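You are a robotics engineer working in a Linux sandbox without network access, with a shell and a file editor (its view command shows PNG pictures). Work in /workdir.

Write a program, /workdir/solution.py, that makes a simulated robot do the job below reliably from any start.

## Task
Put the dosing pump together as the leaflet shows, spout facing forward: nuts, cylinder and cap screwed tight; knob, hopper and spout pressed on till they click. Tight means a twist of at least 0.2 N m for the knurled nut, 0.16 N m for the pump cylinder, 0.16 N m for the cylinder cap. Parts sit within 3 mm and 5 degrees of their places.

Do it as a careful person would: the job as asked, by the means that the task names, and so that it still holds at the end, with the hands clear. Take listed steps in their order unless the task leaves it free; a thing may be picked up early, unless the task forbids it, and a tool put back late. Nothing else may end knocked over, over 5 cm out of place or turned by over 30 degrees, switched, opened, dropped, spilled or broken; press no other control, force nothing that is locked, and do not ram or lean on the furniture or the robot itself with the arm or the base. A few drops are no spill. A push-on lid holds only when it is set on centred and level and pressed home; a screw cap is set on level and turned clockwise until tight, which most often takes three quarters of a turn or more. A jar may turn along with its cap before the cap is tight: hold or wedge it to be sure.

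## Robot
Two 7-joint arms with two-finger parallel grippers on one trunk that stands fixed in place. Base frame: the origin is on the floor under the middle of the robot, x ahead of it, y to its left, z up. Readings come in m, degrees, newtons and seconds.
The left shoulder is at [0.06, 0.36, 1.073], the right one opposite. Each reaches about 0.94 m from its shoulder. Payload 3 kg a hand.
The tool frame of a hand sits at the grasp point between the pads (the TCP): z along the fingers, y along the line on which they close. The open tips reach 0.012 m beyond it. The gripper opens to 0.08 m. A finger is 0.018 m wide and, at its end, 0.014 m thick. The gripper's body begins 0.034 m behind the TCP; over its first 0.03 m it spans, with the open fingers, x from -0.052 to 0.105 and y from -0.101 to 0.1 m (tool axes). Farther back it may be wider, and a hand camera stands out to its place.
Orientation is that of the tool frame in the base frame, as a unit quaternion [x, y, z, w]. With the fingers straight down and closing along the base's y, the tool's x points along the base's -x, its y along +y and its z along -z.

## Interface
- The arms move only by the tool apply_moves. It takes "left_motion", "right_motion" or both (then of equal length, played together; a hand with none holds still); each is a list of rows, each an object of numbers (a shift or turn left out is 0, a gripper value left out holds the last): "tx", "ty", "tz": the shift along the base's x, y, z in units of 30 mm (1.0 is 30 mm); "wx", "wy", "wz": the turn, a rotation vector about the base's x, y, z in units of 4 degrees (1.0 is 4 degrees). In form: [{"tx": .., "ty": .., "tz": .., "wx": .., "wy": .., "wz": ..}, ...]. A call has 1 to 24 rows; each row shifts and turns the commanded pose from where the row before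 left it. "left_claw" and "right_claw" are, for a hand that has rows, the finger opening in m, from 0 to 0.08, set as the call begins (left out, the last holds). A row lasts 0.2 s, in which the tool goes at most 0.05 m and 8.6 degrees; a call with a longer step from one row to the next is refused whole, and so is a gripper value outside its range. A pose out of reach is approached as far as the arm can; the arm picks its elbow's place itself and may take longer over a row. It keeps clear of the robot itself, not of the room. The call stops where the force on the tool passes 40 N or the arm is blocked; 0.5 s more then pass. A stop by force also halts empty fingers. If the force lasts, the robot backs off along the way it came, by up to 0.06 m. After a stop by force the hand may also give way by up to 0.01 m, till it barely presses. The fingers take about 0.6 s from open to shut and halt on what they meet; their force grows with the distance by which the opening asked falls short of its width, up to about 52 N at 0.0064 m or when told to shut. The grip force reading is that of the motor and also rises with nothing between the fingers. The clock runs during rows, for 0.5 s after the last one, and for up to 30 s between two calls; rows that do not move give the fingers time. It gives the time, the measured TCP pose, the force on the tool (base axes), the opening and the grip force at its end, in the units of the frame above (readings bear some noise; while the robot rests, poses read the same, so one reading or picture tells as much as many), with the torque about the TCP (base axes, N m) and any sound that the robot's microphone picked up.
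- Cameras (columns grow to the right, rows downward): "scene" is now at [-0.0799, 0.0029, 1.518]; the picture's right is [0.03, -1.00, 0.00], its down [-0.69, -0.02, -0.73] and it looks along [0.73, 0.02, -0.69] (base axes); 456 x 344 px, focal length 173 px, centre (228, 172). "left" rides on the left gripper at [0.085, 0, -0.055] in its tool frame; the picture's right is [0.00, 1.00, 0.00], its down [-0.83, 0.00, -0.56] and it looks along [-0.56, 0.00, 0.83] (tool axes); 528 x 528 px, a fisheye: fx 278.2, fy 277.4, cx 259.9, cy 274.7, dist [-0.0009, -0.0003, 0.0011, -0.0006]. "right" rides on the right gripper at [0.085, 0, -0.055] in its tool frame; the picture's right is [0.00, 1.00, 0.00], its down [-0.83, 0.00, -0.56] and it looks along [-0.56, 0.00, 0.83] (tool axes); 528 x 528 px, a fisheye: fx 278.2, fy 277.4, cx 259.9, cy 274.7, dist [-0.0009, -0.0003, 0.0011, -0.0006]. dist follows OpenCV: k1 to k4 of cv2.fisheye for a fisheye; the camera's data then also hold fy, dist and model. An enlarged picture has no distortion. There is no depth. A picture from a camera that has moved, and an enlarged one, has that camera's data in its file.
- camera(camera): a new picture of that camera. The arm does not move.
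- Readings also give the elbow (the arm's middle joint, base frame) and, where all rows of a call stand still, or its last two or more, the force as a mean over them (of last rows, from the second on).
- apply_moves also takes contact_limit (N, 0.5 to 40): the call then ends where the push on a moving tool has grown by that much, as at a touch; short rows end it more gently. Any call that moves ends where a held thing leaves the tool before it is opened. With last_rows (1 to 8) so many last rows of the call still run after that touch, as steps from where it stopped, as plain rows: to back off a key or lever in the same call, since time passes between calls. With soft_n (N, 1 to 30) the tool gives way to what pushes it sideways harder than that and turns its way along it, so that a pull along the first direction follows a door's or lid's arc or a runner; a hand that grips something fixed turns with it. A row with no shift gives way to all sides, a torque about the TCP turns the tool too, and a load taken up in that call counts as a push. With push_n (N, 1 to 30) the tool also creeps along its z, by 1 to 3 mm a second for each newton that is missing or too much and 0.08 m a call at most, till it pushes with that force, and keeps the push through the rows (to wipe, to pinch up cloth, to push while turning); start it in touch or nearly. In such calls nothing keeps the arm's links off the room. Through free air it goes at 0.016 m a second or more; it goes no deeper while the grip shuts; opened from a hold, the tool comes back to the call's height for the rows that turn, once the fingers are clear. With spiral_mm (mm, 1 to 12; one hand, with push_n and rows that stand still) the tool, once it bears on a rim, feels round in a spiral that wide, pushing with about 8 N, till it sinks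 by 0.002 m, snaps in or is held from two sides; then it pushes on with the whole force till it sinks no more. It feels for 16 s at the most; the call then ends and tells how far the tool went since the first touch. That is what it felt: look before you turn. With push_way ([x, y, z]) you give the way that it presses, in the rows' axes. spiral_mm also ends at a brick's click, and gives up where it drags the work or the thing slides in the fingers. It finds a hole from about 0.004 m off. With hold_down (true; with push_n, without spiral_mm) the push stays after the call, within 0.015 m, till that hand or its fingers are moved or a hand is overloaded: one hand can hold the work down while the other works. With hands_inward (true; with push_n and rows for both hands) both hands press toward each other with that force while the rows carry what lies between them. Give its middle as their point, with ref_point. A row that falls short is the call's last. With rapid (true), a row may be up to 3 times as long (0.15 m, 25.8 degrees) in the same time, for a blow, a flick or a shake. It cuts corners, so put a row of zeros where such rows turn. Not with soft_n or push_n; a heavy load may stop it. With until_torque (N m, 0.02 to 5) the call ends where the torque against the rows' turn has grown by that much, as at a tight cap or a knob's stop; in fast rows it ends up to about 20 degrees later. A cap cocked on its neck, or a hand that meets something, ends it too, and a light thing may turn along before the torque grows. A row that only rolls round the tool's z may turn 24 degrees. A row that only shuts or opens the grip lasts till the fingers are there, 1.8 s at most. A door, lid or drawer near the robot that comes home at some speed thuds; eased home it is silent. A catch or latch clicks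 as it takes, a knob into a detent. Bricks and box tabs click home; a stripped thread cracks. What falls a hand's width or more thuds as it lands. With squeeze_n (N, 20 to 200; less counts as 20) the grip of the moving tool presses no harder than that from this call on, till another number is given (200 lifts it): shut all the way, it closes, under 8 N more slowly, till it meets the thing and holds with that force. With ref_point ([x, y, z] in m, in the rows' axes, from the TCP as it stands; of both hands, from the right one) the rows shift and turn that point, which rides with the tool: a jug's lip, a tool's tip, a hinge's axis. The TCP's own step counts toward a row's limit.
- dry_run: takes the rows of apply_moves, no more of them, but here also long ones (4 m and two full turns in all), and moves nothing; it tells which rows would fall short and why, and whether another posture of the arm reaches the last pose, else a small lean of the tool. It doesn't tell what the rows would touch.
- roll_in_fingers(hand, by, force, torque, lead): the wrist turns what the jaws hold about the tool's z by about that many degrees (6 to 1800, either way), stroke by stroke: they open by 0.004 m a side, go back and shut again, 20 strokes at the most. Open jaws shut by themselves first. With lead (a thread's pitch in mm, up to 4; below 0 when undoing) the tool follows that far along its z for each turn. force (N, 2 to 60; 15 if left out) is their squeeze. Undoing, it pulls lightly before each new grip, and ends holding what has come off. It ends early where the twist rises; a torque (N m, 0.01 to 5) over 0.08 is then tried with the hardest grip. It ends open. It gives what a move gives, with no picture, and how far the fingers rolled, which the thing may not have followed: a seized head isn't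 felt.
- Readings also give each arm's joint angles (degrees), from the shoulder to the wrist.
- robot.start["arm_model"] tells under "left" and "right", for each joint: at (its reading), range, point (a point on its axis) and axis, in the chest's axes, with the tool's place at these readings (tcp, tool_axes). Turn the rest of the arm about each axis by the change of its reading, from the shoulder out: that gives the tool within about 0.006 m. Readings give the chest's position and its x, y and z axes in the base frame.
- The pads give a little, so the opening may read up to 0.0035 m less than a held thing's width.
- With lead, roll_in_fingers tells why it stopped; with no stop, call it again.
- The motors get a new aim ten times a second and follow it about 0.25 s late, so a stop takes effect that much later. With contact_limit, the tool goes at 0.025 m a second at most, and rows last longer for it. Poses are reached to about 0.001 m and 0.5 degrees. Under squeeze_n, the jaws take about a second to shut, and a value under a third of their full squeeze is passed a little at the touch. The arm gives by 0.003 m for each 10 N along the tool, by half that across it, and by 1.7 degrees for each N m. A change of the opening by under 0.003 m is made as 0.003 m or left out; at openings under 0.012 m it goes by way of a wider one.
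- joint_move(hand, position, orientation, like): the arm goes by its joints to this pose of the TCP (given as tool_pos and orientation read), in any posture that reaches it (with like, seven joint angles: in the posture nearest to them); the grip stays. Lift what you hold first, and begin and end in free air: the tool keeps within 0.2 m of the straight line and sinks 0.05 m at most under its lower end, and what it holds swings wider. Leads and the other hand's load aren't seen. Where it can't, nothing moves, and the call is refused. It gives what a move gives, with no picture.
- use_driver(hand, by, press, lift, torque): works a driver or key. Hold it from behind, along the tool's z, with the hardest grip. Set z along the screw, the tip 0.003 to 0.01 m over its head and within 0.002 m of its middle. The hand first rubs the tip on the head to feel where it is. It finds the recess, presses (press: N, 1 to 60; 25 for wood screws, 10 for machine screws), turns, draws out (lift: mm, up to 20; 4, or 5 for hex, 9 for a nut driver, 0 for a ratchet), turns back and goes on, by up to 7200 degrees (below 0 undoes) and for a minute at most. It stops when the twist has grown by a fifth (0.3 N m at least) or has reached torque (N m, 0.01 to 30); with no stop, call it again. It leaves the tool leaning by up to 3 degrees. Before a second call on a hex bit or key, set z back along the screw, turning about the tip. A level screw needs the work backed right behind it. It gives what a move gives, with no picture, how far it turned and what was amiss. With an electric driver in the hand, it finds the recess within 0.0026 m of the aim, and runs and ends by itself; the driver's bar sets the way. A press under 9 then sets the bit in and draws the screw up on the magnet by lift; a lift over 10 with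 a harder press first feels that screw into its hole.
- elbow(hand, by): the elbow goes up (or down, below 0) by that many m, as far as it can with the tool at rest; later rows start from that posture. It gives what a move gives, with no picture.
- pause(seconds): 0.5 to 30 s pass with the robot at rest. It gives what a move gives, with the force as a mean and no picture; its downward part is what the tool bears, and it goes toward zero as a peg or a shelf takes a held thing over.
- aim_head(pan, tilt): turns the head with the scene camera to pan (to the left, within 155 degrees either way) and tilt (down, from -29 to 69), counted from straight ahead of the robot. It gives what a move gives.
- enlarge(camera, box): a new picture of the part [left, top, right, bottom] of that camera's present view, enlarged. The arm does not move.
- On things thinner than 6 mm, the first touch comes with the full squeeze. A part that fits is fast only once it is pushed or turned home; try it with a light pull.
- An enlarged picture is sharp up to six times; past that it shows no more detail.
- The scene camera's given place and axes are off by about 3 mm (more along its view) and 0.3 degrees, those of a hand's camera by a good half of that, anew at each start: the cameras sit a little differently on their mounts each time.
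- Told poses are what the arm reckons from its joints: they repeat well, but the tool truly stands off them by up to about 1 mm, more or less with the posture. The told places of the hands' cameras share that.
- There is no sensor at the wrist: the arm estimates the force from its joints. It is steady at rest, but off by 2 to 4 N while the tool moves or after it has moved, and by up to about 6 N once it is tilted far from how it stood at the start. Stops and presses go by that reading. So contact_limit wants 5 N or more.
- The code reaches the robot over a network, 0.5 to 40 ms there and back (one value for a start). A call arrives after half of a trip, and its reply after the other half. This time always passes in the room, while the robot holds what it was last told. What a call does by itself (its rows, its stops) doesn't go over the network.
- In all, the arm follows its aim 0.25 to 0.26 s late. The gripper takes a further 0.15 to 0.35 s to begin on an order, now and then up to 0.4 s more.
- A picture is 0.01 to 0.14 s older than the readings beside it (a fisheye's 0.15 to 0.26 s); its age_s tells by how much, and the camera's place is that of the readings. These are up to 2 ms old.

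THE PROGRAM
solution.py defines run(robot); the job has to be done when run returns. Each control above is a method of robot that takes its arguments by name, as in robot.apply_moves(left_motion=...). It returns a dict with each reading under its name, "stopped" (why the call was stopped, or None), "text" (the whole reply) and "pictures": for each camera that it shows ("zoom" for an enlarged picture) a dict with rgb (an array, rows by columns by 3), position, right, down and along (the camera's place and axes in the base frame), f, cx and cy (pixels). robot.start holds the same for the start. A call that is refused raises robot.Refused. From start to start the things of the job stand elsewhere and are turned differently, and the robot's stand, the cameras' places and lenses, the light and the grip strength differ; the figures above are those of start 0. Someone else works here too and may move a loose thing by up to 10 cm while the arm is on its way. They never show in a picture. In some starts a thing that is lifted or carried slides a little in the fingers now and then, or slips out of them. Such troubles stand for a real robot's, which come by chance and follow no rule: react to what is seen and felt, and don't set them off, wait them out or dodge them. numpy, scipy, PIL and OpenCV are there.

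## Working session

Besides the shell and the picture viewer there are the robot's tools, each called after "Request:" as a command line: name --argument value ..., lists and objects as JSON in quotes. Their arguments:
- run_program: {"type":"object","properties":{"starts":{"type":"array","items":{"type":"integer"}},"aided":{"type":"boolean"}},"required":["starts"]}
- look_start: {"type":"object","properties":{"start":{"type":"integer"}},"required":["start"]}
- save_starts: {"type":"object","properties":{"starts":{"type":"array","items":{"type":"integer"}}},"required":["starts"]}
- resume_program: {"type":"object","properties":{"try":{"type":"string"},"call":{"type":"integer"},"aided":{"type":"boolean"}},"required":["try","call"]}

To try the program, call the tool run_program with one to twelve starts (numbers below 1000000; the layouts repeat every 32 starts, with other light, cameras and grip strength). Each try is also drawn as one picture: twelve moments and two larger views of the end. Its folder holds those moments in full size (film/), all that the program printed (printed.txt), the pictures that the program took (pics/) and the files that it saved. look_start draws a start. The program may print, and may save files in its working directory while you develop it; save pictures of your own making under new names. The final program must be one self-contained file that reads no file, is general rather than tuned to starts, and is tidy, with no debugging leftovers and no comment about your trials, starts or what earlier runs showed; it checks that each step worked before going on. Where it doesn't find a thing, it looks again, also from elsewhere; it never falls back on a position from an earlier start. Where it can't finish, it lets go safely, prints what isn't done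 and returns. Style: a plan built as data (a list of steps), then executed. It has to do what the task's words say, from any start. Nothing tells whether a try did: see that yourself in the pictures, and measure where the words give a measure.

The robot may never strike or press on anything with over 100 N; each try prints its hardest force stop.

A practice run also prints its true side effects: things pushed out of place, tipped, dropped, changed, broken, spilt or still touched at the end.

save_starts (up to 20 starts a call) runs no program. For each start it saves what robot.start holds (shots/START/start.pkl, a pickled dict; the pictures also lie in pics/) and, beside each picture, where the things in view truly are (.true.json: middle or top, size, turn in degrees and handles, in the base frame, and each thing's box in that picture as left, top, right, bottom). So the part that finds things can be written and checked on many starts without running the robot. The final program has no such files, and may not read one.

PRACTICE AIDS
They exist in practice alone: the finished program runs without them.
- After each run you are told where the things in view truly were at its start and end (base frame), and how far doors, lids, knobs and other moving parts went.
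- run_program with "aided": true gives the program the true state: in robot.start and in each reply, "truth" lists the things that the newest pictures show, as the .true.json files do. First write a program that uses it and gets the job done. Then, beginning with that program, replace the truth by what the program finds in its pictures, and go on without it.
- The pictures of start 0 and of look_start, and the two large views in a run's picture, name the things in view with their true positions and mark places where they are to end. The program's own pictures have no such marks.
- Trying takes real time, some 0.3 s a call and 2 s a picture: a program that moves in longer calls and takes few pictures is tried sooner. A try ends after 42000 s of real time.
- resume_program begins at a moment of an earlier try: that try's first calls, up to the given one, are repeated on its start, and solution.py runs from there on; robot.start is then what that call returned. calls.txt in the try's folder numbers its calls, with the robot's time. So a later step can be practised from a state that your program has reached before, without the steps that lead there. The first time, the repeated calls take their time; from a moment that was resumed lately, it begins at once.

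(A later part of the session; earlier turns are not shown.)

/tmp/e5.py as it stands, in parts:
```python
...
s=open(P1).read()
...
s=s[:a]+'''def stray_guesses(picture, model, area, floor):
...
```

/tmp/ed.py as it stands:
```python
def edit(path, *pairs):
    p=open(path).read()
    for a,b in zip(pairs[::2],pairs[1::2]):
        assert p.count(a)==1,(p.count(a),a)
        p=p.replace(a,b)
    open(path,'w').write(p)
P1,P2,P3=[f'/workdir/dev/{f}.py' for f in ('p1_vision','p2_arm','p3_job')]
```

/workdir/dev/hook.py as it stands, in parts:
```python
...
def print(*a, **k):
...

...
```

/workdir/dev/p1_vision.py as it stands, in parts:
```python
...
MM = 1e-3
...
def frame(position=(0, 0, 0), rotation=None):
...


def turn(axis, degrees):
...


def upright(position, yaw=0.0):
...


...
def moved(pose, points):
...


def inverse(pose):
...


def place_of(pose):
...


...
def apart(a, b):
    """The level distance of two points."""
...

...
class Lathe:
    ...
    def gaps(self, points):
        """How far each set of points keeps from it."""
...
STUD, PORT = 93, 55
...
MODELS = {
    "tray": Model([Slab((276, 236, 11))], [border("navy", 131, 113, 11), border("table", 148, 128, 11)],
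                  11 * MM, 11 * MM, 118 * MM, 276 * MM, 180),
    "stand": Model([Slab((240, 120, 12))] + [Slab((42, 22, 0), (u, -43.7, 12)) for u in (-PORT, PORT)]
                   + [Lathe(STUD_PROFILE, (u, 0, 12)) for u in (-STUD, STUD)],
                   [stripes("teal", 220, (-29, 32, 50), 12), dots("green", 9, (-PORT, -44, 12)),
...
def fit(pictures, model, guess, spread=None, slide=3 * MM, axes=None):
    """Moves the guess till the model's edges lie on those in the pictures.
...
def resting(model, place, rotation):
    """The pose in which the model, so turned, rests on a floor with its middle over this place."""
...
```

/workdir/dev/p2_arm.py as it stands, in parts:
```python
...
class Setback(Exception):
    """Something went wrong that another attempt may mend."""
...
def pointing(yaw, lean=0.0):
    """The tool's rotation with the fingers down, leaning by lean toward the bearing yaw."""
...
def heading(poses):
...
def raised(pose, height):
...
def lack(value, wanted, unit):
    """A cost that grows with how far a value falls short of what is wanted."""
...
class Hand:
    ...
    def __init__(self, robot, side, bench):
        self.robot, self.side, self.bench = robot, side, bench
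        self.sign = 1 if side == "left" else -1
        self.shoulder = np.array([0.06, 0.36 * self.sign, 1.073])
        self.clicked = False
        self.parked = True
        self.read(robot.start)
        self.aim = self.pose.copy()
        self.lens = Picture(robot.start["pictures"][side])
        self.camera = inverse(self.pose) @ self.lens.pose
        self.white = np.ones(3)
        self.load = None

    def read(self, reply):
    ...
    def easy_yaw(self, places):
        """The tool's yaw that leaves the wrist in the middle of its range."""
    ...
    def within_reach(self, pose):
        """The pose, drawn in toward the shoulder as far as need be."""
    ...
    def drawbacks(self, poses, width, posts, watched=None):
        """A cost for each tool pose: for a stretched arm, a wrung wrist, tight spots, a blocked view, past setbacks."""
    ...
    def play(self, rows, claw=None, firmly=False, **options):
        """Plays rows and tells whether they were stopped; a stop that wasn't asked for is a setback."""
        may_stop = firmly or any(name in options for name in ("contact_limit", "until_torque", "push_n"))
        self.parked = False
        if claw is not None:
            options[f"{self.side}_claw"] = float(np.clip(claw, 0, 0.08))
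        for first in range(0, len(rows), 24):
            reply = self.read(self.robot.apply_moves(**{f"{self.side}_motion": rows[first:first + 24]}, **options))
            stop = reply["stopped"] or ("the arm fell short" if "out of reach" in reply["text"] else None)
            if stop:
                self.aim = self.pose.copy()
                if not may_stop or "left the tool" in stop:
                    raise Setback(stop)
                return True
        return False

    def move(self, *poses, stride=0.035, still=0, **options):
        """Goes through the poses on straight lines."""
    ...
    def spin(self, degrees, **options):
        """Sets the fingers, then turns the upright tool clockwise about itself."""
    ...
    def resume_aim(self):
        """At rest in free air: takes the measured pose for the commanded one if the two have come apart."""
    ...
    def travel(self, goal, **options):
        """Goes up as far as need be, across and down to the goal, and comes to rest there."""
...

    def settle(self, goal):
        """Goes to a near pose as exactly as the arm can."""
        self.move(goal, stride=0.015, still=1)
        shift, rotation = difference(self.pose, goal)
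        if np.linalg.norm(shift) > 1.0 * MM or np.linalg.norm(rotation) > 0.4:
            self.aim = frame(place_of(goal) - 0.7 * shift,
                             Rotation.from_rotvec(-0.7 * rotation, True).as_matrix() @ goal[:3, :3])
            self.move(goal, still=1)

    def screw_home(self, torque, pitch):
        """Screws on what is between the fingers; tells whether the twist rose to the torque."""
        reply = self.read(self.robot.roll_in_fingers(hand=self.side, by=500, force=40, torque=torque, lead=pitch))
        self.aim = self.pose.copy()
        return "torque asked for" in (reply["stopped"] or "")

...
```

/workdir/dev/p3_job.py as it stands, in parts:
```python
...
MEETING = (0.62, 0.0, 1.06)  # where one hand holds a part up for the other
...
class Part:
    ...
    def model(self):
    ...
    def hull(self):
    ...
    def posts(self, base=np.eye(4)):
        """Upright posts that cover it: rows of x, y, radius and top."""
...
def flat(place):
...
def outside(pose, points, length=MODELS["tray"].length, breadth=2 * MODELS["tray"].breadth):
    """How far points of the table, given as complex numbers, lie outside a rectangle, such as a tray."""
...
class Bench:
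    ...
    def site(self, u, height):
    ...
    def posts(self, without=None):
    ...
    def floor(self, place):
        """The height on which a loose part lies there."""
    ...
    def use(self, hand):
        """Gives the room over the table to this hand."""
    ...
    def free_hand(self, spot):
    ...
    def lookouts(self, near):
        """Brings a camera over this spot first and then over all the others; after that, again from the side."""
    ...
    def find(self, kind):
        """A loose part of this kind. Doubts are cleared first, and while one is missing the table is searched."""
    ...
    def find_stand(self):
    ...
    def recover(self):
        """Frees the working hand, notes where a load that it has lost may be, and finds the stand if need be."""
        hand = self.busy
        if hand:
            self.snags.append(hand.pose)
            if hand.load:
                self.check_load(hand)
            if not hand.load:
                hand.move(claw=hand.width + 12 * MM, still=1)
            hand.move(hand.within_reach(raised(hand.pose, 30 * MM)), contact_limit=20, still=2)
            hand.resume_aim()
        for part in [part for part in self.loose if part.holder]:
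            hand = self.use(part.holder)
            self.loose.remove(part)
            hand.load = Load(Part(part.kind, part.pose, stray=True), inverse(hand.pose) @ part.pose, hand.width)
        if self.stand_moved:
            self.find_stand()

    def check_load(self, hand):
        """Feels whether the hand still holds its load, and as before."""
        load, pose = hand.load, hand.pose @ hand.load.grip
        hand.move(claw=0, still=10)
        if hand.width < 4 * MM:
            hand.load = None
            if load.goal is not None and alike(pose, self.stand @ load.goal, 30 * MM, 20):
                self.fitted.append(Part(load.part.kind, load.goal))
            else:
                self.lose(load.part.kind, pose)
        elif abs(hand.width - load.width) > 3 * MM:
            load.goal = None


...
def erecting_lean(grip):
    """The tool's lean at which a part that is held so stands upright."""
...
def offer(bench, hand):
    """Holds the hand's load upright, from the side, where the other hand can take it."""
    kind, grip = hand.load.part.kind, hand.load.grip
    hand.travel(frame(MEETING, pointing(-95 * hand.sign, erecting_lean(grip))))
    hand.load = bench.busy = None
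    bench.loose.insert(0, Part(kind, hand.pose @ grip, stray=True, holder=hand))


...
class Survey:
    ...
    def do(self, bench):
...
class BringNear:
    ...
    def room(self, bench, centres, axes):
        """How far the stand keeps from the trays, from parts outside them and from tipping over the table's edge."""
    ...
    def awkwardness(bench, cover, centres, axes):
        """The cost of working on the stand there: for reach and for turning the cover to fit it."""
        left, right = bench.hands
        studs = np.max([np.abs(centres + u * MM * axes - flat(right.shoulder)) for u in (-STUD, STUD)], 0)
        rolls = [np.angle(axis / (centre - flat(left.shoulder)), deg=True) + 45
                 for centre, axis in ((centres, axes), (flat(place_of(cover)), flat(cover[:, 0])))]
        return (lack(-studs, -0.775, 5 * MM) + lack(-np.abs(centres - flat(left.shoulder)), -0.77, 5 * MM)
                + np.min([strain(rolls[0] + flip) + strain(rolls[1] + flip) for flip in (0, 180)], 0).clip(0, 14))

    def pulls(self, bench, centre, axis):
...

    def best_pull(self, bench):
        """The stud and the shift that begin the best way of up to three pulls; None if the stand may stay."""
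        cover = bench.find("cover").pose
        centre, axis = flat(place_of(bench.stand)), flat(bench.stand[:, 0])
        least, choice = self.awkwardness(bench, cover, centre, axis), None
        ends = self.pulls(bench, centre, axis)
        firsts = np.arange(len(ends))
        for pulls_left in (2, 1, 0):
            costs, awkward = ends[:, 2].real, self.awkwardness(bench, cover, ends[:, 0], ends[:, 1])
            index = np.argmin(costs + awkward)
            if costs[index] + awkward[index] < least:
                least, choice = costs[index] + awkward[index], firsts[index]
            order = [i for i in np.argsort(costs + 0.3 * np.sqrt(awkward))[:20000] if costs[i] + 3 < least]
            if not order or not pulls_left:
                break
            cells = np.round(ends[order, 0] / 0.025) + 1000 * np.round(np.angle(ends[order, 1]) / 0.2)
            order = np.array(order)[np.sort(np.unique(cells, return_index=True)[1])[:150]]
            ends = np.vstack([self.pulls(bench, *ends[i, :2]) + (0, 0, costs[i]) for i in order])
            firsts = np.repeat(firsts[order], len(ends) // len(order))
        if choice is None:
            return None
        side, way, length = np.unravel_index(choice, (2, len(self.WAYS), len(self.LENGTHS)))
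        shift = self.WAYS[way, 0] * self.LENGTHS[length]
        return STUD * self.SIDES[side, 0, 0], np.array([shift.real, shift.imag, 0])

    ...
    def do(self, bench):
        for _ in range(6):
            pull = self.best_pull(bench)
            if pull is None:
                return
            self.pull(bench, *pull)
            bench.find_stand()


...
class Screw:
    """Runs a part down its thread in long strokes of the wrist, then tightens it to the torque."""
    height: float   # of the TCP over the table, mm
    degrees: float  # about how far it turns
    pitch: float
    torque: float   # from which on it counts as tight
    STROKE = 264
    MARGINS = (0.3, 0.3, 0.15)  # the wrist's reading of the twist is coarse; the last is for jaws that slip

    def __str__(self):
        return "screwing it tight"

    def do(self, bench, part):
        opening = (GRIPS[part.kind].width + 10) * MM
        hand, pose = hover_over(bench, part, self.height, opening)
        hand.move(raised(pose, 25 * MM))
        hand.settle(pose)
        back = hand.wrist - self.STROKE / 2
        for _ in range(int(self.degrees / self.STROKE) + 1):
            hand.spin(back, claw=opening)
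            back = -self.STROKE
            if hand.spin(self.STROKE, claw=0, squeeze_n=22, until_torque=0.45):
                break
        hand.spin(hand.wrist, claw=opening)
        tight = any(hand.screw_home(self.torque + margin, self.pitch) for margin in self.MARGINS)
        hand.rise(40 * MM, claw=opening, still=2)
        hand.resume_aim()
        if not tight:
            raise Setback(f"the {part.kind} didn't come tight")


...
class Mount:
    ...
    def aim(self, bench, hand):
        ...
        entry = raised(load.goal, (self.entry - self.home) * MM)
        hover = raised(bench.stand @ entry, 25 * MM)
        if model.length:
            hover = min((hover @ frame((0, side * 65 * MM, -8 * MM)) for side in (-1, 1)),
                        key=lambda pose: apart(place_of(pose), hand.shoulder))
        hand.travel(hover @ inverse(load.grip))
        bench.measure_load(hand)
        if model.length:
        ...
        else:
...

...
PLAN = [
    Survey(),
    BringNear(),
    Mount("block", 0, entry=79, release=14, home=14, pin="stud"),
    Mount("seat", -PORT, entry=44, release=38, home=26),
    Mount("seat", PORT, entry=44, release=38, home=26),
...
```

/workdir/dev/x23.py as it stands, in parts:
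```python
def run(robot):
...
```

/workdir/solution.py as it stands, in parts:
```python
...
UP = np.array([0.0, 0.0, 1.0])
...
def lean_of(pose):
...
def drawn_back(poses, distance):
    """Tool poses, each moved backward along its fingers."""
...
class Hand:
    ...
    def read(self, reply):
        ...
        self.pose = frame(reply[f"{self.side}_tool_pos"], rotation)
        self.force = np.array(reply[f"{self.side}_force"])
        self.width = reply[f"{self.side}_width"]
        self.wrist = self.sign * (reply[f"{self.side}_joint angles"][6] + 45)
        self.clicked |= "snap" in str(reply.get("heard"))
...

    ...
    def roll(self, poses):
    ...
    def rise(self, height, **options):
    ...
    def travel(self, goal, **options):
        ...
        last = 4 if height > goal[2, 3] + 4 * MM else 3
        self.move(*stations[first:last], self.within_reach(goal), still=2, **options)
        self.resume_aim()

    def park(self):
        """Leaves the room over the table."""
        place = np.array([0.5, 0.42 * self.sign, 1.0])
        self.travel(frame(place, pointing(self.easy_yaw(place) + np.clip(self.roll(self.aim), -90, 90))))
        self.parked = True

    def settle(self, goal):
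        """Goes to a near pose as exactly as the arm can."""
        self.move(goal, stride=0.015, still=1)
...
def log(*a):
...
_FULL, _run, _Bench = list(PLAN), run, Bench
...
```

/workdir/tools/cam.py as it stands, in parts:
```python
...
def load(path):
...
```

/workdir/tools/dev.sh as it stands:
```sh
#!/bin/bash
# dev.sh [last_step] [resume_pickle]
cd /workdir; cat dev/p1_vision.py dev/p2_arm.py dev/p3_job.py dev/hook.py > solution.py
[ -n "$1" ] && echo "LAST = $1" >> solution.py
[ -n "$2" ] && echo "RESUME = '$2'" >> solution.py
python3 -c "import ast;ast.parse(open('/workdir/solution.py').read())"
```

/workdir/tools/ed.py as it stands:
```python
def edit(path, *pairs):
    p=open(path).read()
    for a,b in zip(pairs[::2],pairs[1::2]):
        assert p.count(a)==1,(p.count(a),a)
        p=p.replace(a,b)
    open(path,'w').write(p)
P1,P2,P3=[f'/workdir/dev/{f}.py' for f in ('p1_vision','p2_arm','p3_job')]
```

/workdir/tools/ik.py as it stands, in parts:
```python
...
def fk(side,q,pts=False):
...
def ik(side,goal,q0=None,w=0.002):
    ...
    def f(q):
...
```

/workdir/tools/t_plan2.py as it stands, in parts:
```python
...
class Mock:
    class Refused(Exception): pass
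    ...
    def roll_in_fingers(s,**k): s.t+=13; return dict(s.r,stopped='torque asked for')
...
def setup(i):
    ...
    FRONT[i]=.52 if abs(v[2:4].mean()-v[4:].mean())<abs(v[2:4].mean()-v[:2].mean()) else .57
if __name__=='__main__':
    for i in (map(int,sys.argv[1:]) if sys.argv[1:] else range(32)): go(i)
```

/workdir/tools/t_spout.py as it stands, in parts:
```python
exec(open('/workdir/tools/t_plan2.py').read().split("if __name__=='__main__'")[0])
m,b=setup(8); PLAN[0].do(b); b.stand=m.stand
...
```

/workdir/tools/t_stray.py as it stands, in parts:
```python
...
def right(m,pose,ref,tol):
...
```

```bash
cd /workdir; cp dev/p1_vision.py bak/p1_049.py; cp dev/p2_arm.py bak/p2_049.py; cp dev/p3_job.py bak/p3_049.py; cat > /tmp/e.py <<'E'
exec(open('/workdir/tools/ed.py').read())
edit(P3,
'''    def best_pull(self, bench):
        """The stud and the shift that begin the best way of up to three pulls; None if the stand may stay."""''',
'''    def best_pull(self, bench, most):
        """The stud and the shift that begin the best way of so many pulls at most; None if the stand may stay."""''',
'for pulls_left in (2, 1, 0):', 'for pulls_left in reversed(range(most)):',
'''        for _ in range(6):
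            pull = self.best_pull(bench)
''','''        for most in (5, 5, 5, 5, 4, 3, 2, 1):
            pull = self.best_pull(bench, most)
''',
'''"""The cost of working on the stand there: for reach and for turning the cover to fit it."""''',
'''"""The cost of working on the stand there: for reach, for the table's edge, for turning the cover to fit."""''',
'''lack(-np.abs(centres - flat(left.shoulder)), -0.77, 5 * MM)
''','''lack(-np.abs(centres - flat(left.shoulder)), -0.77, 5 * MM)
                + lack(centres.real - bench.front, 0.13, 20 * MM)
''')
E
python3 /tmp/e.py; cat > tools/t_drag.py <<'E'
exec(open('/workdir/tools/t_plan2.py').read().split("if __name__=='__main__'")[0])
rng=np.random.default_rng(int(sys.argv[1]))
for i in (map(int,sys.argv[2:]) if sys.argv[2:] else range(32)):
    m,b=setup(i); f=b.find_stand
    def noisy():
        m.stand=m.stand@upright((*rng.normal(0,2*MM,2),0),rng.normal(0,1.5)); f()
    b.find_stand=noisy
    t0=time.process_time(); PLAN[0].do(b); PLAN[1].do(b)
    c,a=flat(place_of(b.stand)),flat(b.stand[:,0])
    far=max(apart(place_of(b.site(u,0)),b.right.shoulder) for u in (-STUD,STUD))
    print(i,f'n{len(m.drags)-1} cpu{time.process_time()-t0:.0f}',m.drags[-1],f'edge {(c.real-b.front)*1e3:.0f} far {far*1e3-775:.0f} room {PLAN[1].room(b,np.array(c),np.array(a))*1e3:.0f} awk {PLAN[1].awkwardness(b,b.find("cover").pose,c,a):.0f}',flush=True)
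E
(python3 tools/t_drag.py 1 $(seq 0 15) > /tmp/a.txt & python3 tools/t_drag.py 1 $(seq 16 31) > /tmp/b.txt; wait); paste /tmp/a.txt /tmp/b.txt
```

```text
0 n1 cpu0 (0.65, -0.0, 61) edge 130 far -2 room 36 awk 0	16 n5 cpu3 (0.695, 0.061, -51) edge 125 far 1 room 25 awk 0
1 n1 cpu1 (0.697, 0.035, 112) edge 127 far -4 room 60 awk 6	17 n0 cpu0 (0.679, 0.011, -27) edge 159 far 1 room 67 awk 0
2 n1 cpu0 (0.657, -0.026, -145) edge 137 far 2 room 22 awk 0	18 n2 cpu1 (0.657, 0.056, -32) edge 137 far -7 room 25 awk 0
3 n2 cpu1 (0.652, 0.076, -35) edge 132 far -5 room 13 awk 0	19 n1 cpu1 (0.647, -0.004, -167) edge 127 far 0 room 4 awk 0
4 n2 cpu1 (0.638, 0.021, -176) edge 118 far -0 room -5 awk 0	20 n2 cpu1 (0.664, 0.018, -25) edge 144 far -7 room 32 awk 0
5 n1 cpu0 (0.692, 0.013, 147) edge 172 far 4 room 40 awk 1	21 n2 cpu1 (0.647, 0.134, 131) edge 127 far -2 room 19 awk 0
6 n2 cpu1 (0.659, 0.025, 166) edge 139 far 4 room 15 awk 1	22 n1 cpu0 (0.671, -0.01, 167) edge 151 far 0 room 68 awk 0
7 n2 cpu1 (0.663, 0.1, -51) edge 143 far -8 room 31 awk 0	23 n3 cpu2 (0.693, 0.097, -57) edge 123 far 16 room 17 awk 11
8 n5 cpu3 (0.691, 0.114, -54) edge 121 far 22 room 4 awk 19	24 n2 cpu1 (0.655, 0.112, -47) edge 135 far -3 room 44 awk 0
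9 n1 cpu0 (0.665, -0.04, 17) edge 145 far 1 room 46 awk 0	25 n3 cpu2 (0.692, 0.091, 124) edge 122 far 8 room 9 awk 5
10 n1 cpu1 (0.657, -0.034, 33) edge 137 far -2 room 20 awk 0	26 n2 cpu1 (0.694, 0.042, 110) edge 124 far 1 room 11 awk 0
11 n1 cpu0 (0.666, 0.087, -49) edge 146 far -9 room 45 awk 0	27 n1 cpu0 (0.644, -0.028, -134) edge 124 far -13 room 9 awk 0
12 n2 cpu1 (0.649, 0.13, 132) edge 129 far 1 room 28 awk 1	28 n4 cpu2 (0.684, 0.089, -59) edge 114 far 7 room 8 awk 3
13 n2 cpu1 (0.695, 0.052, -49) edge 125 far 1 room 17 awk 0	29 n0 cpu0 (0.714, -0.005, -45) edge 194 far 2 room 53 awk 0
14 n2 cpu1 (0.657, 0.047, 155) edge 137 far -2 room 22 awk 2	30 n4 cpu2 (0.679, 0.095, -60) edge 109 far 9 room 6 awk 4
15 n1 cpu1 (0.673, -0.042, -156) edge 153 far 8 room 22 awk 3	31 n3 cpu2 (0.701, 0.088, -54) edge 131 far 15 room 19 awk 9
```

```bash
cd /workdir; cat > /tmp/e.py <<'E'
exec(open('/workdir/tools/ed.py').read())
edit(P2,
'''        self.parked = True
        self.read(robot.start)
''','''        self.parked = True
        self.cramped = False  # the last move fell short
        self.read(robot.start)
''',
'''            stop = reply["stopped"] or ("the arm fell short" if "out of reach" in reply["text"] else None)
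''','''            self.cramped = "out of reach" in reply["text"]
            stop = reply["stopped"] or ("the arm fell short" if self.cramped else None)
''',
'''    def settle(self, goal):''','''    def untangle(self):
        """Takes an arm that may have run into a joint's end up, and back to a posture like its first one."""
        eased = self.pose @ upright((0, 0, 0), self.wrist - np.clip(self.wrist, -130, 130))
        self.move(eased, contact_limit=20)
        self.move(self.within_reach(raised(eased, max(0, 1.05 - eased[2, 3]))), contact_limit=20)
        place = np.array([0.68, 0.2 * self.sign, 1.1])
        orientation = Rotation.from_matrix(pointing(self.easy_yaw(place))).as_quat()
        self.read(self.robot.joint_move(hand=self.side, position=place.tolist(), orientation=orientation.tolist(),
                                        like=list(self.robot.start[f"{self.side}_joint angles"])))
        self.aim = self.pose.copy()

    def settle(self, goal):''',
'''    def screw_home(self, torque, pitch):
        """Screws on what is between the fingers; tells whether the twist rose to the torque."""
        reply = self.read(self.robot.roll_in_fingers(hand=self.side, by=500, force=40, torque=torque, lead=pitch))
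''','''    def screw_home(self, torque, pitch, opening):
        """Screws on what is between the fingers, within the wrist's range; tells whether it met with the torque."""
        self.spin(self.wrist - 15, claw=opening)
        reply = self.read(self.robot.roll_in_fingers(hand=self.side, by=140, force=40, torque=torque, lead=pitch))
''')
edit(P3,
'''    MARGINS = (0.3, 0.3, 0.15)  # the wrist's reading of the twist is coarse; the last is for jaws that slip''',
'''    MARGINS = (0.3, 0.3, 0.3, 0.2, 0.15, 0.15)  # the twist's reading is coarse; the lesser ones are for jaws that slip''',
'''        hand.spin(hand.wrist, claw=opening)
        tight = any(hand.screw_home(self.torque + margin, self.pitch) for margin in self.MARGINS)
''','''        tight = any(hand.screw_home(self.torque + margin, self.pitch, opening) for margin in self.MARGINS)
''',
'''    hand.travel(frame(MEETING, pointing(-95 * hand.sign, erecting_lean(grip))))
''','''    for lean in (0, erecting_lean(grip)):  # leaning on the way there could flip the wrist over
        hand.travel(frame(MEETING, pointing(-95 * hand.sign, lean)))
''',
'''            self.snags.append(hand.pose)
            if hand.load:
                self.check_load(hand)
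            if not hand.load:
                hand.move(claw=hand.width + 12 * MM, still=1)
            hand.move(hand.within_reach(raised(hand.pose, 30 * MM)), contact_limit=20, still=2)
            hand.resume_aim()
''','''            self.snags.append(hand.pose)
            cramped = hand.cramped
            if hand.load:
                self.check_load(hand)
            if not hand.load:
                hand.move(claw=hand.width + 12 * MM, still=1, firmly=True)
            hand.move(hand.within_reach(raised(hand.pose, 30 * MM)), contact_limit=20, still=2)
            if cramped or hand.cramped:
                hand.untangle()
            hand.resume_aim()
''',
'''inverse(hand.pose) @ part.pose, hand.width)
        if self.stand_moved:
            self.find_stand()
''','''inverse(hand.pose) @ part.pose, hand.width)
            hand.travel(frame(MEETING, pointing(heading(hand.aim))))
        if self.stand_moved:
            self.find_stand()
        self.use(next((hand for hand in self.hands if hand.load), self.busy))
''',
'''        hand.move(claw=0, still=10)
''','''        hand.move(claw=0, still=10, firmly=True)
''',
'''        hover = raised(bench.stand @ entry, 25 * MM)
        if model.length:
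            hover = min((hover @ frame((0, side * 65 * MM, -8 * MM)) for side in (-1, 1)),
                        key=lambda pose: apart(place_of(pose), hand.shoulder))
        hand.travel(hover @ inverse(load.grip))
''','''        offsets = [(0, -65, 17), (0, 65, 17)] if model.length else [(0, 0, 25)]
        hovers = np.array([bench.stand @ entry @ frame(np.multiply(offset, MM)) for offset in offsets])
        tools = hovers @ inverse(load.grip)
        costs = hand.drawbacks(tools, hand.width, bench.posts()) + lack(hovers[:, 0, 3] - bench.front, 0.15, 0.04)
        hand.travel(tools[np.argmin(costs)])
''')
E
python3 /tmp/e.py; python3 tools/lint.py 120; grep -n "def use" -A8 dev/p3_job.py; (python3 tools/t_plan2.py $(seq 0 15) > /tmp/a.txt & python3 tools/t_plan2.py $(seq 16 31) > /tmp/b.txt; wait); cat /tmp/a.txt /tmp/b.txt
```

```text
unused local edges eye
unused local edges eye
dev/p1_vision.py 822 long: 0 []
dev/p2_arm.py 350 long: 0 []
dev/p3_job.py 1176 long: 0 []
244:    def use(self, hand):
245-        """Gives the room over the table to this hand."""
246-        for other in self.hands:
247-            if other is not hand and not other.parked and not any(part.holder is other for part in self.loose):
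248-                other.park()
249-        self.busy = hand
250-        return hand
251-
252-    def free_hand(self, spot):
0 t602 cpu13 n1 (0.654, -0.0, 60) reach8(hopp) roll32(nut) ground23(bloc) arm83(spou) gap1(spou) spou:r10=11
1 t617 cpu13 n1 (0.699, 0.035, 110) reach14(bloc) roll24(cove) ground23(bloc) arm84(cyli) gap1(spou) spou:r0=13
2 t599 cpu12 n1 (0.657, -0.027, -144) reach7(hopp) roll32(nut) ground23(bloc) arm79(cap) gap0(spou)
3 t620 cpu12 n2 (0.656, 0.037, -24) reach20(pist) roll32(nut) ground23(bloc) arm67(cap) gap-0(spou)
4 t621 cpu11 n2 (0.644, 0.019, -177) reach7(hopp) roll32(nut) ground23(bloc) arm63(cap) gap-0(spou)
5 t607 cpu13 n1 (0.687, 0.011, 148) reach20(pist) roll32(nut) ground23(bloc) arm101(cap) gap-1(spou)
6 t626 cpu13 n2 (0.66, 0.024, 166) reach19(cyli) roll32(cyli) ground23(bloc) arm58(cap) gap-0(spou)
7 t610 cpu12 n2 (0.652, 0.09, -36) reach8(hopp) roll32(nut) ground23(bloc) arm84(spou) gap0(spou)
8 t714 cpu18 n3 (0.686, 0.105, 129) reach7(bloc) roll32(nut) ground17(seat) arm72(cap) gap0(spou) bloc:l-10=9 cove:l0=43 [mv cove t0 l l0 w20 k0 set=0] spou:r0=13
9 t594 cpu13 n1 (0.665, -0.035, 18) reach16(pist) roll32(nut) ground23(bloc) arm64(cap) gap-0(spou) spou:r20=10
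10 t622 cpu14 n2 (0.658, -0.031, 38) reach15(pist) roll32(nut) ground23(bloc) arm73(spou) gap-1(spou) spou:r10=11
11 t610 cpu12 n1 (0.663, 0.085, -46) reach11(hopp) roll32(nut) ground23(bloc) arm87(spou) gap0(spou)
12 t628 cpu14 n2 (0.649, 0.131, 131) reach21(cyli) roll32(nut) ground23(bloc) arm92(spou) gap0(spou) spou:r0=13
13 t619 cpu13 n2 (0.694, 0.041, -52) reach8(Brin) roll32(nut) ground23(bloc) arm88(spou) gap-1(spou)
14 t620 cpu13 n2 (0.66, 0.041, 158) reach14(hopp) roll32(nut) ground23(bloc) arm75(cap) gap2(spou)
15 t603 cpu12 n1 (0.65, -0.002, -165) reach19(pist) roll32(nut) ground23(bloc) arm108(cap) gap1(spou)
16 t637 cpu14 n3 (0.69, 0.055, -55) reach11(Brin) roll32(nut) ground23(bloc) arm87(spou) gap1(spou) spou:r0=13
17 t576 cpu12 n0 (0.681, 0.011, -27) reach29(nut) roll32(cap) ground23(bloc) arm80(spou) gap-1(spou)
18 t627 cpu12 n2 (0.664, 0.057, -34) reach17(spou) roll32(nut) ground23(bloc) arm82(spou) gap-0(spou)
19 t599 cpu11 n1 (0.641, 0.034, -180) reach10(hopp) roll32(nut) ground23(bloc) arm95(cap) gap1(spou)
20 t617 cpu12 n2 (0.663, 0.026, -24) reach19(pist) roll32(cyli) ground23(bloc) arm80(spou) gap0(spou)
21 t636 cpu13 n2 (0.648, 0.137, 131) reach15(cap) roll32(nut) ground23(bloc) arm89(cyli) gap-0(spou) spou:r0=13
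22 t602 cpu12 n1 (0.672, -0.015, 167) reach20(cyli) roll32(nut) ground23(bloc) arm87(cap) gap-0(spou)
23 t631 cpu13 n3 (0.687, 0.09, -58) reach8(cyli) roll32(nut) ground27(bloc) arm77(cyli) gap-1(spou) bloc:l0=11 spou:r10=11
24 t627 cpu11 n2 (0.655, 0.112, -47) reach19(pist) roll32(nut) ground23(bloc) arm88(spou) gap-0(spou)
25 t643 cpu15 n3 (0.687, 0.097, 125) reach6(bloc) roll30(cove) ground14(ball) arm71(cyli) gap1(spou) bloc:l-10=11 spou:r0=13
26 t627 cpu14 n2 (0.696, 0.06, 118) reach6(hopp) roll32(nut) ground23(bloc) arm65(cyli) gap-1(spou) spou:r0=13
27 t596 cpu11 n1 (0.645, -0.026, -133) reach15(hopp) roll32(nut) ground23(bloc) arm93(cap) gap-1(spou)
28 t654 cpu12 n3 (0.688, 0.098, -55) reach9(hopp) roll32(nut) ground17(seat) arm91(spou) gap1(spou) bloc:l0=15
29 t578 cpu13 n0 (0.71, -0.008, -43) reach9(hopp) roll32(nut) ground23(bloc) arm83(spou) gap-1(spou)
30 t680 cpu16 n4 (0.686, 0.099, -55) reach4(cyli) roll24(bloc) ground17(seat) arm64(cyli) gap1(spou) bloc:l-10=10 spou:r10=12
31 t662 cpu15 n4 (0.69, 0.089, -56) reach10(hopp) roll32(cyli) ground14(ball) arm77(cyli) gap1(spou) bloc:l0=11
```

```bash
cd /workdir; cat > tools/t_fuzz.py <<'E'
# t_fuzz.py seed count : random troubles in the mock; reports crashes and give-ups
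exec(open('/workdir/tools/t_plan2.py').read().split("if __name__=='__main__'")[0])
import traceback, builtins, collections
P=float(os.environ.get('P',.012))
def fuzz(seed):
    global Bench, print
    rng=np.random.default_rng(seed); i=int(rng.integers(32)); m,b=setup(i); ev=[]
    old=m.apply_moves; m.dropped=None
    def apply_moves(**k):
        side='left' if 'left_motion' in k else 'right'; h=getattr(b,side); u=rng.random()
        if u<P/6: ev.append('refused'); raise m.Refused('refused')
        if k.get(side+'_claw')==0 and m.next_width is None and h.load and m.dropped is not h: m.next_width=h.width
        if u<P:
            rows=k[side+'_motion']; k[side+'_motion']=rows[:int(rng.integers(len(rows)))+1]; r=old(**k)
            what=rng.choice(['force','short','drop','drop']); ev.append(what)
            if what=='drop' and h.load: m.dropped=h; m.r[side+'_width']=0.; return dict(r,stopped='the held thing left the tool')
            return dict(r,stopped='force') if what!='short' else dict(r,text='out of reach')
        if not h.load and m.dropped is h: m.dropped=None
        return old(**k)
    m.apply_moves=apply_moves
    def joint_move(hand,position,orientation,like):
        if rng.random()<.2: raise m.Refused('no joint move')
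        m.P[hand]=frame(position,Rotation.from_quat(orientation).as_matrix()); return old(**{hand+'_motion':[{}]})
    m.joint_move=joint_move
    def maybe(f,text,then=None):
        def g(*a,**k):
            if rng.random()<3*P:
                ev.append(text); then and then(); raise Setback(text)
            return f(*a,**k)
        return g
    b.measure_loose=maybe(b.measure_loose,'loose'); b.measure_load=maybe(b.measure_load,'load')
    b.measure_stand=maybe(b.measure_stand,'stand',lambda:setattr(b,'stand_moved',True))
    fs=b.find_stand
    def find_stand(): fs(); b.stand_moved=False
    b.find_stand=find_stand
    b.inspect=lambda h,p:None if rng.random()<4*P else b.stand@p.pose
    def somewhere(kind):
        model=MODELS[kind]
        for _ in range(200):
            at=np.array([rng.uniform(b.front+.06,.78),rng.uniform(-.3,.4),0]); at[2]=b.floor(at)
            tilt=0 if model.length or kind=='ball' else rng.choice([0,90,90,180] if model.squat else [0,90,90])
            if kind=='spout': tilt=90
            pose=resting(model,at,turn('ZY',(rng.uniform(0,360),tilt)))
            if gaps(moved(pose,Part(kind,pose).hull()),b.posts())>.01 and outside(b.stand,flat(at),.26,.14)>0: break
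        return pose
    def examine(p):
        h=b.free_hand(place_of(p.pose)); h.travel(h.within_reach(frame((*p.pose[:2,3],.9),pointing(0))),claw=.08); b.loose.remove(p)
        if rng.random()<.15: return
        b.loose.insert(0,Part(p.kind,p.pose if rng.random()<.5 and p.pose[2,3]<.76 and p.kind!='spout' else somewhere(p.kind),stray=True))
    b.examine=examine
    def suspects(kind):
        for h,_ in b.lookouts((.7,0)): yield Part(kind,somewhere(kind),doubted=True)
    b.suspects=suspects
    said=[]; keep=Bench; Bench=lambda robot:b; print=lambda *a:said.append(a[0])
    try: run(m); end=[s for s in said if s.startswith('Not done')]
    except BaseException: end=['CRASH '+traceback.format_exc()[-700:]]
    Bench=keep; print=builtins.print
    sb=[s for s in said if s.startswith(('Setback','Giving'))]
    held=[h.side for h in b.hands if h.load]
    print(seed,i,f'troubles {len(ev)} setbacks {len(sb)}',*(['HELD',held] if held else []),*end[:1],*([dict(collections.Counter(s.split(': ')[-1] for s in sb[-10:]))] if end else []),flush=True)
for seed in range(int(sys.argv[1]),int(sys.argv[1])+int(sys.argv[2])): fuzz(seed)
E
(timeout 560 python3 tools/t_fuzz.py 0 20 > /tmp/a.txt 2>&1 & timeout 560 python3 tools/t_fuzz.py 100 20 > /tmp/b.txt 2>&1; wait); cat /tmp/a.txt /tmp/b.txt | grep -v "setbacks [0-9]*$" | cut -c1-260; cat /tmp/a.txt /tmp/b.txt | grep -c "setbacks [0-9]*$"
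```

```text
115 20 troubles 1 setbacks 2 Not done: bringing the stand within reach {'refused': 1, 'a cover is nowhere to be seen': 1}
32
```

```bash
cd /workdir
sed -i "s/^    b.suspects=suspects/    b.suspects=suspects; npf=b.note_parts; b.note_parts=lambda h,kinds,a:npf(h,[k for k in kinds if b.missing(k)>0],a)/" tools/t_fuzz.py
P=0.04 nohup python3 tools/t_fuzz.py 200 40 > /tmp/fz1.txt 2>&1 &
cat > dev/x24.py <<'E'

class Cramp:
    def __init__(self, how): self.how, self.done = how, False
    def __str__(self): return 'cramp ' + self.how
    def do(self, bench):
        if self.done: return
        self.done = True
        hand = bench.use(bench.right if self.how != 'left' else bench.left)
        if self.how == 'flip':
            hand.travel(frame((0.726, -0.221, 0.9), pointing(-65)))
            hand.travel(frame(MEETING, pointing(95, 97)))
        else:
            hand.travel(frame((0.76, 0.05 * hand.sign, 0.88), pointing(0)))
            for _ in range(8): hand.spin(48 if self.how == 'right' else -48)
            hand.rise(0.04)
class Offer:
    def __str__(self): return 'offer'
    def do(self, bench):
        for hand in bench.hands:
            for start, lean in ((-65, 97), (170, 80), (0, 112), (-100, 50)):
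                bench.use(hand).travel(frame((0.726, 0.221 * hand.sign, 0.9), pointing(-start * hand.sign)))
                for l in (0, lean): hand.travel(frame(MEETING, pointing(-95 * hand.sign, l)))
                hand.travel(frame(MEETING, pointing(heading(hand.aim))))
PLAN[1:] = [Cramp('flip'), Cramp('right'), Cramp('left'), Offer()]
_FULL[:] = PLAN
E
tools/dev.sh; cat dev/x24.py >> solution.py
```

```text
(no output)
```

Request:
run_program --starts '[5]' --aided true

```text
start 5: the program ran to its end; ended at 226 s after 77 calls; force stops 0; side effects: none; picture: runs/054_start5/film.png
truly, at the start (base frame, m): pump stand middle [0.81, 0.02, 0.78], turned 95.0 degrees; valve block middle [0.729, 0.372, 0.76], turned 2.0 degrees; pump gasket middle [0.732, 0.291, 0.758], turned 2.0 degrees; valve cover middle [0.734, 0.21, 0.755], turned 2.0 degrees; valve seat middle [0.717, -0.185, 0.757], turned -99.0 degrees; valve ball middle [0.652, -0.174, 0.753], turned -99.0 degrees; valve seat middle [0.705, -0.26, 0.757], turned -99.0 degrees; valve ball middle [0.64, -0.25, 0.753], turned -99.0 degrees; pump piston middle [0.835, -0.281, 0.795], turned -99.0 degrees; knurled nut middle [0.628, -0.325, 0.754], turned -99.0 degrees; knurled nut middle [0.693, -0.335, 0.754], turned -99.0 degrees; pump cylinder middle [0.847, -0.206, 0.783], turned -99.0 degrees; cylinder cap middle [0.782, -0.195, 0.753], turned -99.0 degrees; piston knob middle [0.77, -0.27, 0.756], turned -99.0 degrees; pump hopper middle [0.823, -0.356, 0.791], turned -99.0 degrees; pump spout middle [0.751, -0.359, 0.767], turned -9.0 degrees
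truly, at the end (base frame, m): pump stand middle [0.81, 0.02, 0.78], turned 95.0 degrees; valve block middle [0.729, 0.372, 0.76], turned 2.0 degrees; pump gasket middle [0.732, 0.291, 0.758], turned 2.0 degrees; valve cover middle [0.734, 0.21, 0.755], turned 2.0 degrees; valve seat middle [0.717, -0.185, 0.757], turned -99.0 degrees; valve ball middle [0.652, -0.174, 0.753], turned -99.0 degrees; valve seat middle [0.705, -0.26, 0.757], turned -99.0 degrees; valve ball middle [0.64, -0.25, 0.753], turned -99.0 degrees; pump piston middle [0.835, -0.281, 0.795], turned -99.0 degrees; knurled nut middle [0.628, -0.325, 0.754], turned -99.0 degrees; knurled nut middle [0.693, -0.335, 0.754], turned -99.0 degrees; pump cylinder middle [0.847, -0.206, 0.783], turned -99.0 degrees; cylinder cap middle [0.782, -0.195, 0.753], turned -99.0 degrees; piston knob middle [0.77, -0.27, 0.756], turned -99.0 degrees; pump hopper middle [0.823, -0.356, 0.791], turned -99.0 degrees; pump spout middle [0.751, -0.359, 0.767], turned -9.0 degrees
Setback in cramp right: the arm fell short
Setback in cramp left: the arm fell short
```

```bash
cd /workdir; Q=" " W=230 tools/lg.sh 054_start5 1 4 90 | sed -E 's/ F \[[^]]*\] T-?[0-9.]+ w[0-9.]+//; s/right hand out of reach,approached as far as the arm can/SHORT/; s/left hand out of reach,approached as far as the arm can/SHORT/; s/ \(1 is at the shoulder\)//; s/position.*\] \[/[/' | awk 'NR<45 || /l(50|80|97|112) /'
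```

```text
16 === step 1: cramp flip   cpu 18 wall 38
17 L r14 dt7.5  [500.3,420.2,1000.1] y33 l0 q7 28 ez1.40 Q<5,-13,-12,144,-4,48>
18 R r14 dt3.3  [726.1,-220.7,900.1] y-65 l-0 q7 77 ez1.29 Q<11,34,1,96,-0,50>
19 R r24 dt7.4  [620.4,-0.2,1060.3] y95 l97 q7 -131 ez1.30 Q<56,36,-48,112,120,106>
20 R r2 dt0.9  [620.4,-0.3,1060.4] y95 l97 q7 -131 ez1.30 Q<56,36,-48,112,120,106>
20 >>> Done: cramp flip
20 === step 2: cramp right   cpu 18 wall 49
21 R r21 dt4.7  [760.3,-50.0,880.0] y-0 l-0 q7 2 ez1.14 Q<56,71,-62,62,60,76>
22 R r3 dt1.1  [759.9,-49.3,880.7] y-49 l-0 q7 50 ez1.13 Q<58,73,-66,62,64,78>
23 R r3 dt1.2  [760.3,-50.4,880.3] y-96 l0 q7 97 ez1.13 Q<58,75,-69,62,67,79>
24 R r3 dt1.7  [759.7,-49.6,879.8] y-120 l0 q7 119 ez1.09 Q<60,85,-84,62,82,87> SHORT: row 3 (row 3: joint 7 at its end; sho
24 >>> Setback in cramp right: the arm fell short
25 R r1 dt0.7 claw: 0.08 [759.9,-49.9,880.0] y-120 l0 q7 119 ez1.09 Q<60,85,-84,62,82,87>
26 R r3 dt2.2 cl: 20 [760.2,-50.6,910.0] y-120 l0 q7 119 ez1.10 Q<60,85,-89,61,85,92>
27 R r5 dt1.6 cl: 20 [760.0,-51.4,910.5] y-86 l0 q7 85 ez1.10 Q<60,84,-88,61,84,91>
28 R r4 dt6.1 cl: 20 [760.4,-51.5,1049.7] y-86 l0 q7 90 ez1.16 Q<53,74,-91,48,78,102>
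29 R joint r0 dt3.9 [679.8,-199.8,1100.4] y60 l-0 q7 -45 ez1.36 Q<12,15,2,94,-1,70> F [0.8,-1.9,-1.1]
29 >>> Done: cramp right
29 === step 3: cramp left   cpu 18 wall 62
30 R r11 dt2.7  [499.6,-420.3,999.4] y37 l-0 q7 -43 ez1.40 Q<0,-12,-8,144,-2,49>
31 L r17 dt4.0  [759.3,49.8,880.2] y0 l0 q7 24 ez1.20 Q<24,52,0,67,-0,61>
32 L r3 dt1.1  [759.6,50.0,880.0] y49 l0 q7 69 ez1.20 Q<29,53,-8,66,7,61>
33 L r3 dt1.1  [760.0,50.4,880.1] y96 l0 q7 114 ez1.20 Q<34,54,-16,66,14,62>
34 L r3 dt2.3  [760.0,49.5,880.3] y119 l-0 q7 119 ez1.09 Q<61,86,-86,62,84,88> SHORT: row 3 (row 3: joint 7 at its end; short by 
34 >>> Setback in cramp left: the arm fell short
35 L r1 dt0.7 claw: 0.08 [760.1,49.7,880.4] y119 l-0 q7 119 ez1.09 Q<61,86,-86,62,84,88>
36 L r3 dt2.1 cl: 20 [759.8,50.3,910.3] y119 l0 q7 119 ez1.09 Q<60,87,-93,61,89,94>
37 L r5 dt1.6 cl: 20 [759.9,51.0,909.8] y86 l-0 q7 85 ez1.10 Q<60,84,-88,61,84,91>
38 L r4 dt6.1 cl: 20 [759.4,51.0,1050.7] y86 l-0 q7 90 ez1.16 Q<54,73,-91,48,78,102>
39 L joint r0 dt5.4 [680.2,199.6,1099.7] y-60 l-0 q7 -33 ez1.34 Q<-30,23,53,93,-19,74> F [2.3,2.3,-0.3
39 >>> Done: cramp left
39 === step 4: offer   cpu 18 wall 77
40 L r19 dt4.3  [725.9,221.4,900.3] y65 l0 q7 87 ez1.28 Q<-8,36,23,95,-17,52>
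41 L r23 dt5.2  [619.7,-0.0,1060.4] y-95 l0 q7 -44 ez1.31 Q<-14,34,59,90,-30,73>
42 L r14 dt3.3  [620.2,0.5,1060.3] y-95 l97 q7 -98 ez1.04 Q<-48,96,90,117,5,27>
43 L r14 dt3.4  [620.0,0.6,1060.8] y-95 l0 q7 -47 ez1.32 Q<-9,30,52,91,-25,71>
44 L r14 dt3.3  [726.3,221.3,900.1] y-170 l0 q7 -134 ez1.24 Q<-30,49,53,93,-43,61>
45 L r14 dt3.3  [619.3,0.7,1060.5] y-95 l0 q7 -48 ez1.32 Q<-9,30,52,91,-24,71>
46 L r14 dt3.4  [619.9,0.6,1061.1] y-95 l80 q7 -93 ez1.15 Q<-48,75,86,117,10,27>
47 L r14 dt3.3  [620.2,0.4,1060.6] y-95 l0 q7 -48 ez1.32 Q<-8,30,51,91,-24,70>
48 L r14 dt3.4  [725.3,221.3,900.4] y0 l0 q7 24 ez1.28 Q<-10,37,26,96,-20,52>
49 L r14 dt3.3  [619.2,0.8,1060.5] y-95 l-0 q7 -48 ez1.32 Q<-8,30,51,91,-24,70>
50 L r17 dt4.0  [619.9,0.5,1060.7] y-95 l112 q7 -122 ez1.02 Q<-47,99,88,113,30,34>
51 L r17 dt3.9  [619.8,0.3,1059.9] y-95 l0 q7 -50 ez1.33 Q<-4,28,44,91,-20,70>
56 L r11 dt2.8  [619.9,0.5,1060.0] y-95 l50 q7 -86 ez1.31 Q<-37,36,71,112,21,38>
61 R r14 dt3.3  [619.8,-0.7,1059.9] y95 l97 q7 -138 ez1.29 Q<-28,38,52,110,83,66>
65 R r14 dt3.3  [620.6,0.3,1059.4] y95 l80 q7 -128 ez1.32 Q<-24,29,49,110,75,58>
69 R r17 dt4.0  [620.6,-0.4,1060.0] y95 l112 q7 -145 ez1.25 Q<-30,48,54,108,86,74>
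75 R r11 dt2.8  [620.5,-0.5,1060.2] y95 l50 q7 -101 ez1.35 Q<-12,20,40,108,48,49>
```

```bash
cd /workdir; cat > /tmp/e.py <<'E'
exec(open('/workdir/tools/ed.py').read())
edit(P2,
'''        self.force = np.array(reply[f"{self.side}_force"])
''','''        self.force = np.array(reply[f"{self.side}_force"])
        self.elbow = np.array(reply[f"{self.side}_elbow"])
''',
'''self.within_reach(goal), still=2, **options)
        self.resume_aim()
''','''self.within_reach(goal), still=2, **options)
        self.right_elbow()
        self.resume_aim()

    def right_elbow(self):
        """Raises an elbow that has swung aside for no need, as the wrist's range is reckoned with it up."""
        aside = np.cross(UP, place_of(drawn_back(self.pose, 0.207)) - self.shoulder)
        swing = (self.elbow - self.shoulder) @ aside / np.linalg.norm(aside)
        if abs(swing) > 0.07 and abs(self.roll(self.pose)) < 100 and abs(lean_of(self.pose)) < 25:
            self.read(self.robot.elbow(hand=self.side, by=0.3))
''')
s=open(P2).read().replace('right_elbow()','raise_elbow()').replace('def right_elbow','def raise_elbow'); open(P2,'w').write(s)
E
python3 /tmp/e.py; cat > /tmp/t2.py <<'E'
exec(open('/workdir/tools/ik.py').read().split("if __name__")[0])
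import re
for run in sorted(glob.glob('/workdir/runs/050_*')):
    out=[]
    for l in open(run+'/log.txt'):
        m=re.search(r'\]\s+([LR]) \w+ r(\d+).* l(-?\d+) q7 (-?\d+) ez[\d.]+ Q<([^>]*)>',l)
        if m and 'until' not in l and abs(int(m[4])+45)<100 and abs(int(m[3]))<25:
            side='left' if m[1]=='L' else 'right'; q=[*map(float,m[5].split(',')),float(m[4])]
            T,P=fk(side,q,True); sh=np.array([.06,.36*(1 if side=='left' else -1),1.073]); a=np.cross(UP,place_of(drawn_back(T,.207))-sh)
            out.append((P[3]-sh)@a/np.linalg.norm(a)*1e3)
    print(run[-8:],np.percentile(np.abs(out),[50,75,90,99,100]).round())
E
python3 /tmp/t2.py; tools/dev.sh; cat dev/x24.py >> solution.py
```

```text
_start69 [20. 36. 41. 52. 53.]
_start72 [ 23.  37.  60. 129. 134.]
_start74 [ 17.  26.  36. 105. 105.]
_start78 [28. 36. 48. 95. 97.]
```

Request:
run_program --starts '[5]' --aided true

```text
start 5: the program ran to its end; ended at 230 s after 79 calls; force stops 0; side effects: none; picture: runs/055_start5/film.png
truly, at the start (base frame, m): pump stand middle [0.81, 0.02, 0.78], turned 95.0 degrees; valve block middle [0.729, 0.372, 0.76], turned 2.0 degrees; pump gasket middle [0.732, 0.291, 0.758], turned 2.0 degrees; valve cover middle [0.734, 0.21, 0.755], turned 2.0 degrees; valve seat middle [0.717, -0.185, 0.757], turned -99.0 degrees; valve ball middle [0.652, -0.174, 0.753], turned -99.0 degrees; valve seat middle [0.705, -0.26, 0.757], turned -99.0 degrees; valve ball middle [0.64, -0.25, 0.753], turned -99.0 degrees; pump piston middle [0.835, -0.281, 0.795], turned -99.0 degrees; knurled nut middle [0.628, -0.325, 0.754], turned -99.0 degrees; knurled nut middle [0.693, -0.335, 0.754], turned -99.0 degrees; pump cylinder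 middle [0.847, -0.206, 0.783], turned -99.0 degrees; cylinder cap middle [0.782, -0.195, 0.753], turned -99.0 degrees; piston knob middle [0.77, -0.27, 0.756], turned -99.0 degrees; pump hopper middle [0.823, -0.356, 0.791], turned -99.0 degrees; pump spout middle [0.751, -0.359, 0.767], turned -9.0 degrees
truly, at the end (base frame, m): pump stand middle [0.81, 0.02, 0.78], turned 95.0 degrees; valve block middle [0.729, 0.372, 0.76], turned 2.0 degrees; pump gasket middle [0.732, 0.291, 0.758], turned 2.0 degrees; valve cover middle [0.734, 0.21, 0.755], turned 2.0 degrees; valve seat middle [0.717, -0.185, 0.757], turned -99.0 degrees; valve ball middle [0.652, -0.174, 0.753], turned -99.0 degrees; valve seat middle [0.705, -0.26, 0.757], turned -99.0 degrees; valve ball middle [0.64, -0.25, 0.753], turned -99.0 degrees; pump piston middle [0.835, -0.281, 0.795], turned -99.0 degrees; knurled nut middle [0.628, -0.325, 0.754], turned -99.0 degrees; knurled nut middle [0.693, -0.335, 0.754], turned -99.0 degrees; pump cylinder middle [0.847, -0.206, 0.783], turned -99.0 degrees; cylinder cap middle [0.782, -0.195, 0.753], turned -99.0 degrees; piston knob middle [0.77, -0.27, 0.756], turned -99.0 degrees; pump hopper middle [0.823, -0.356, 0.791], turned -99.0 degrees; pump spout middle [0.751, -0.359, 0.767], turned -9.0 degrees
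Setback in cramp right: the arm fell short
Setback in cramp left: the arm fell short
```

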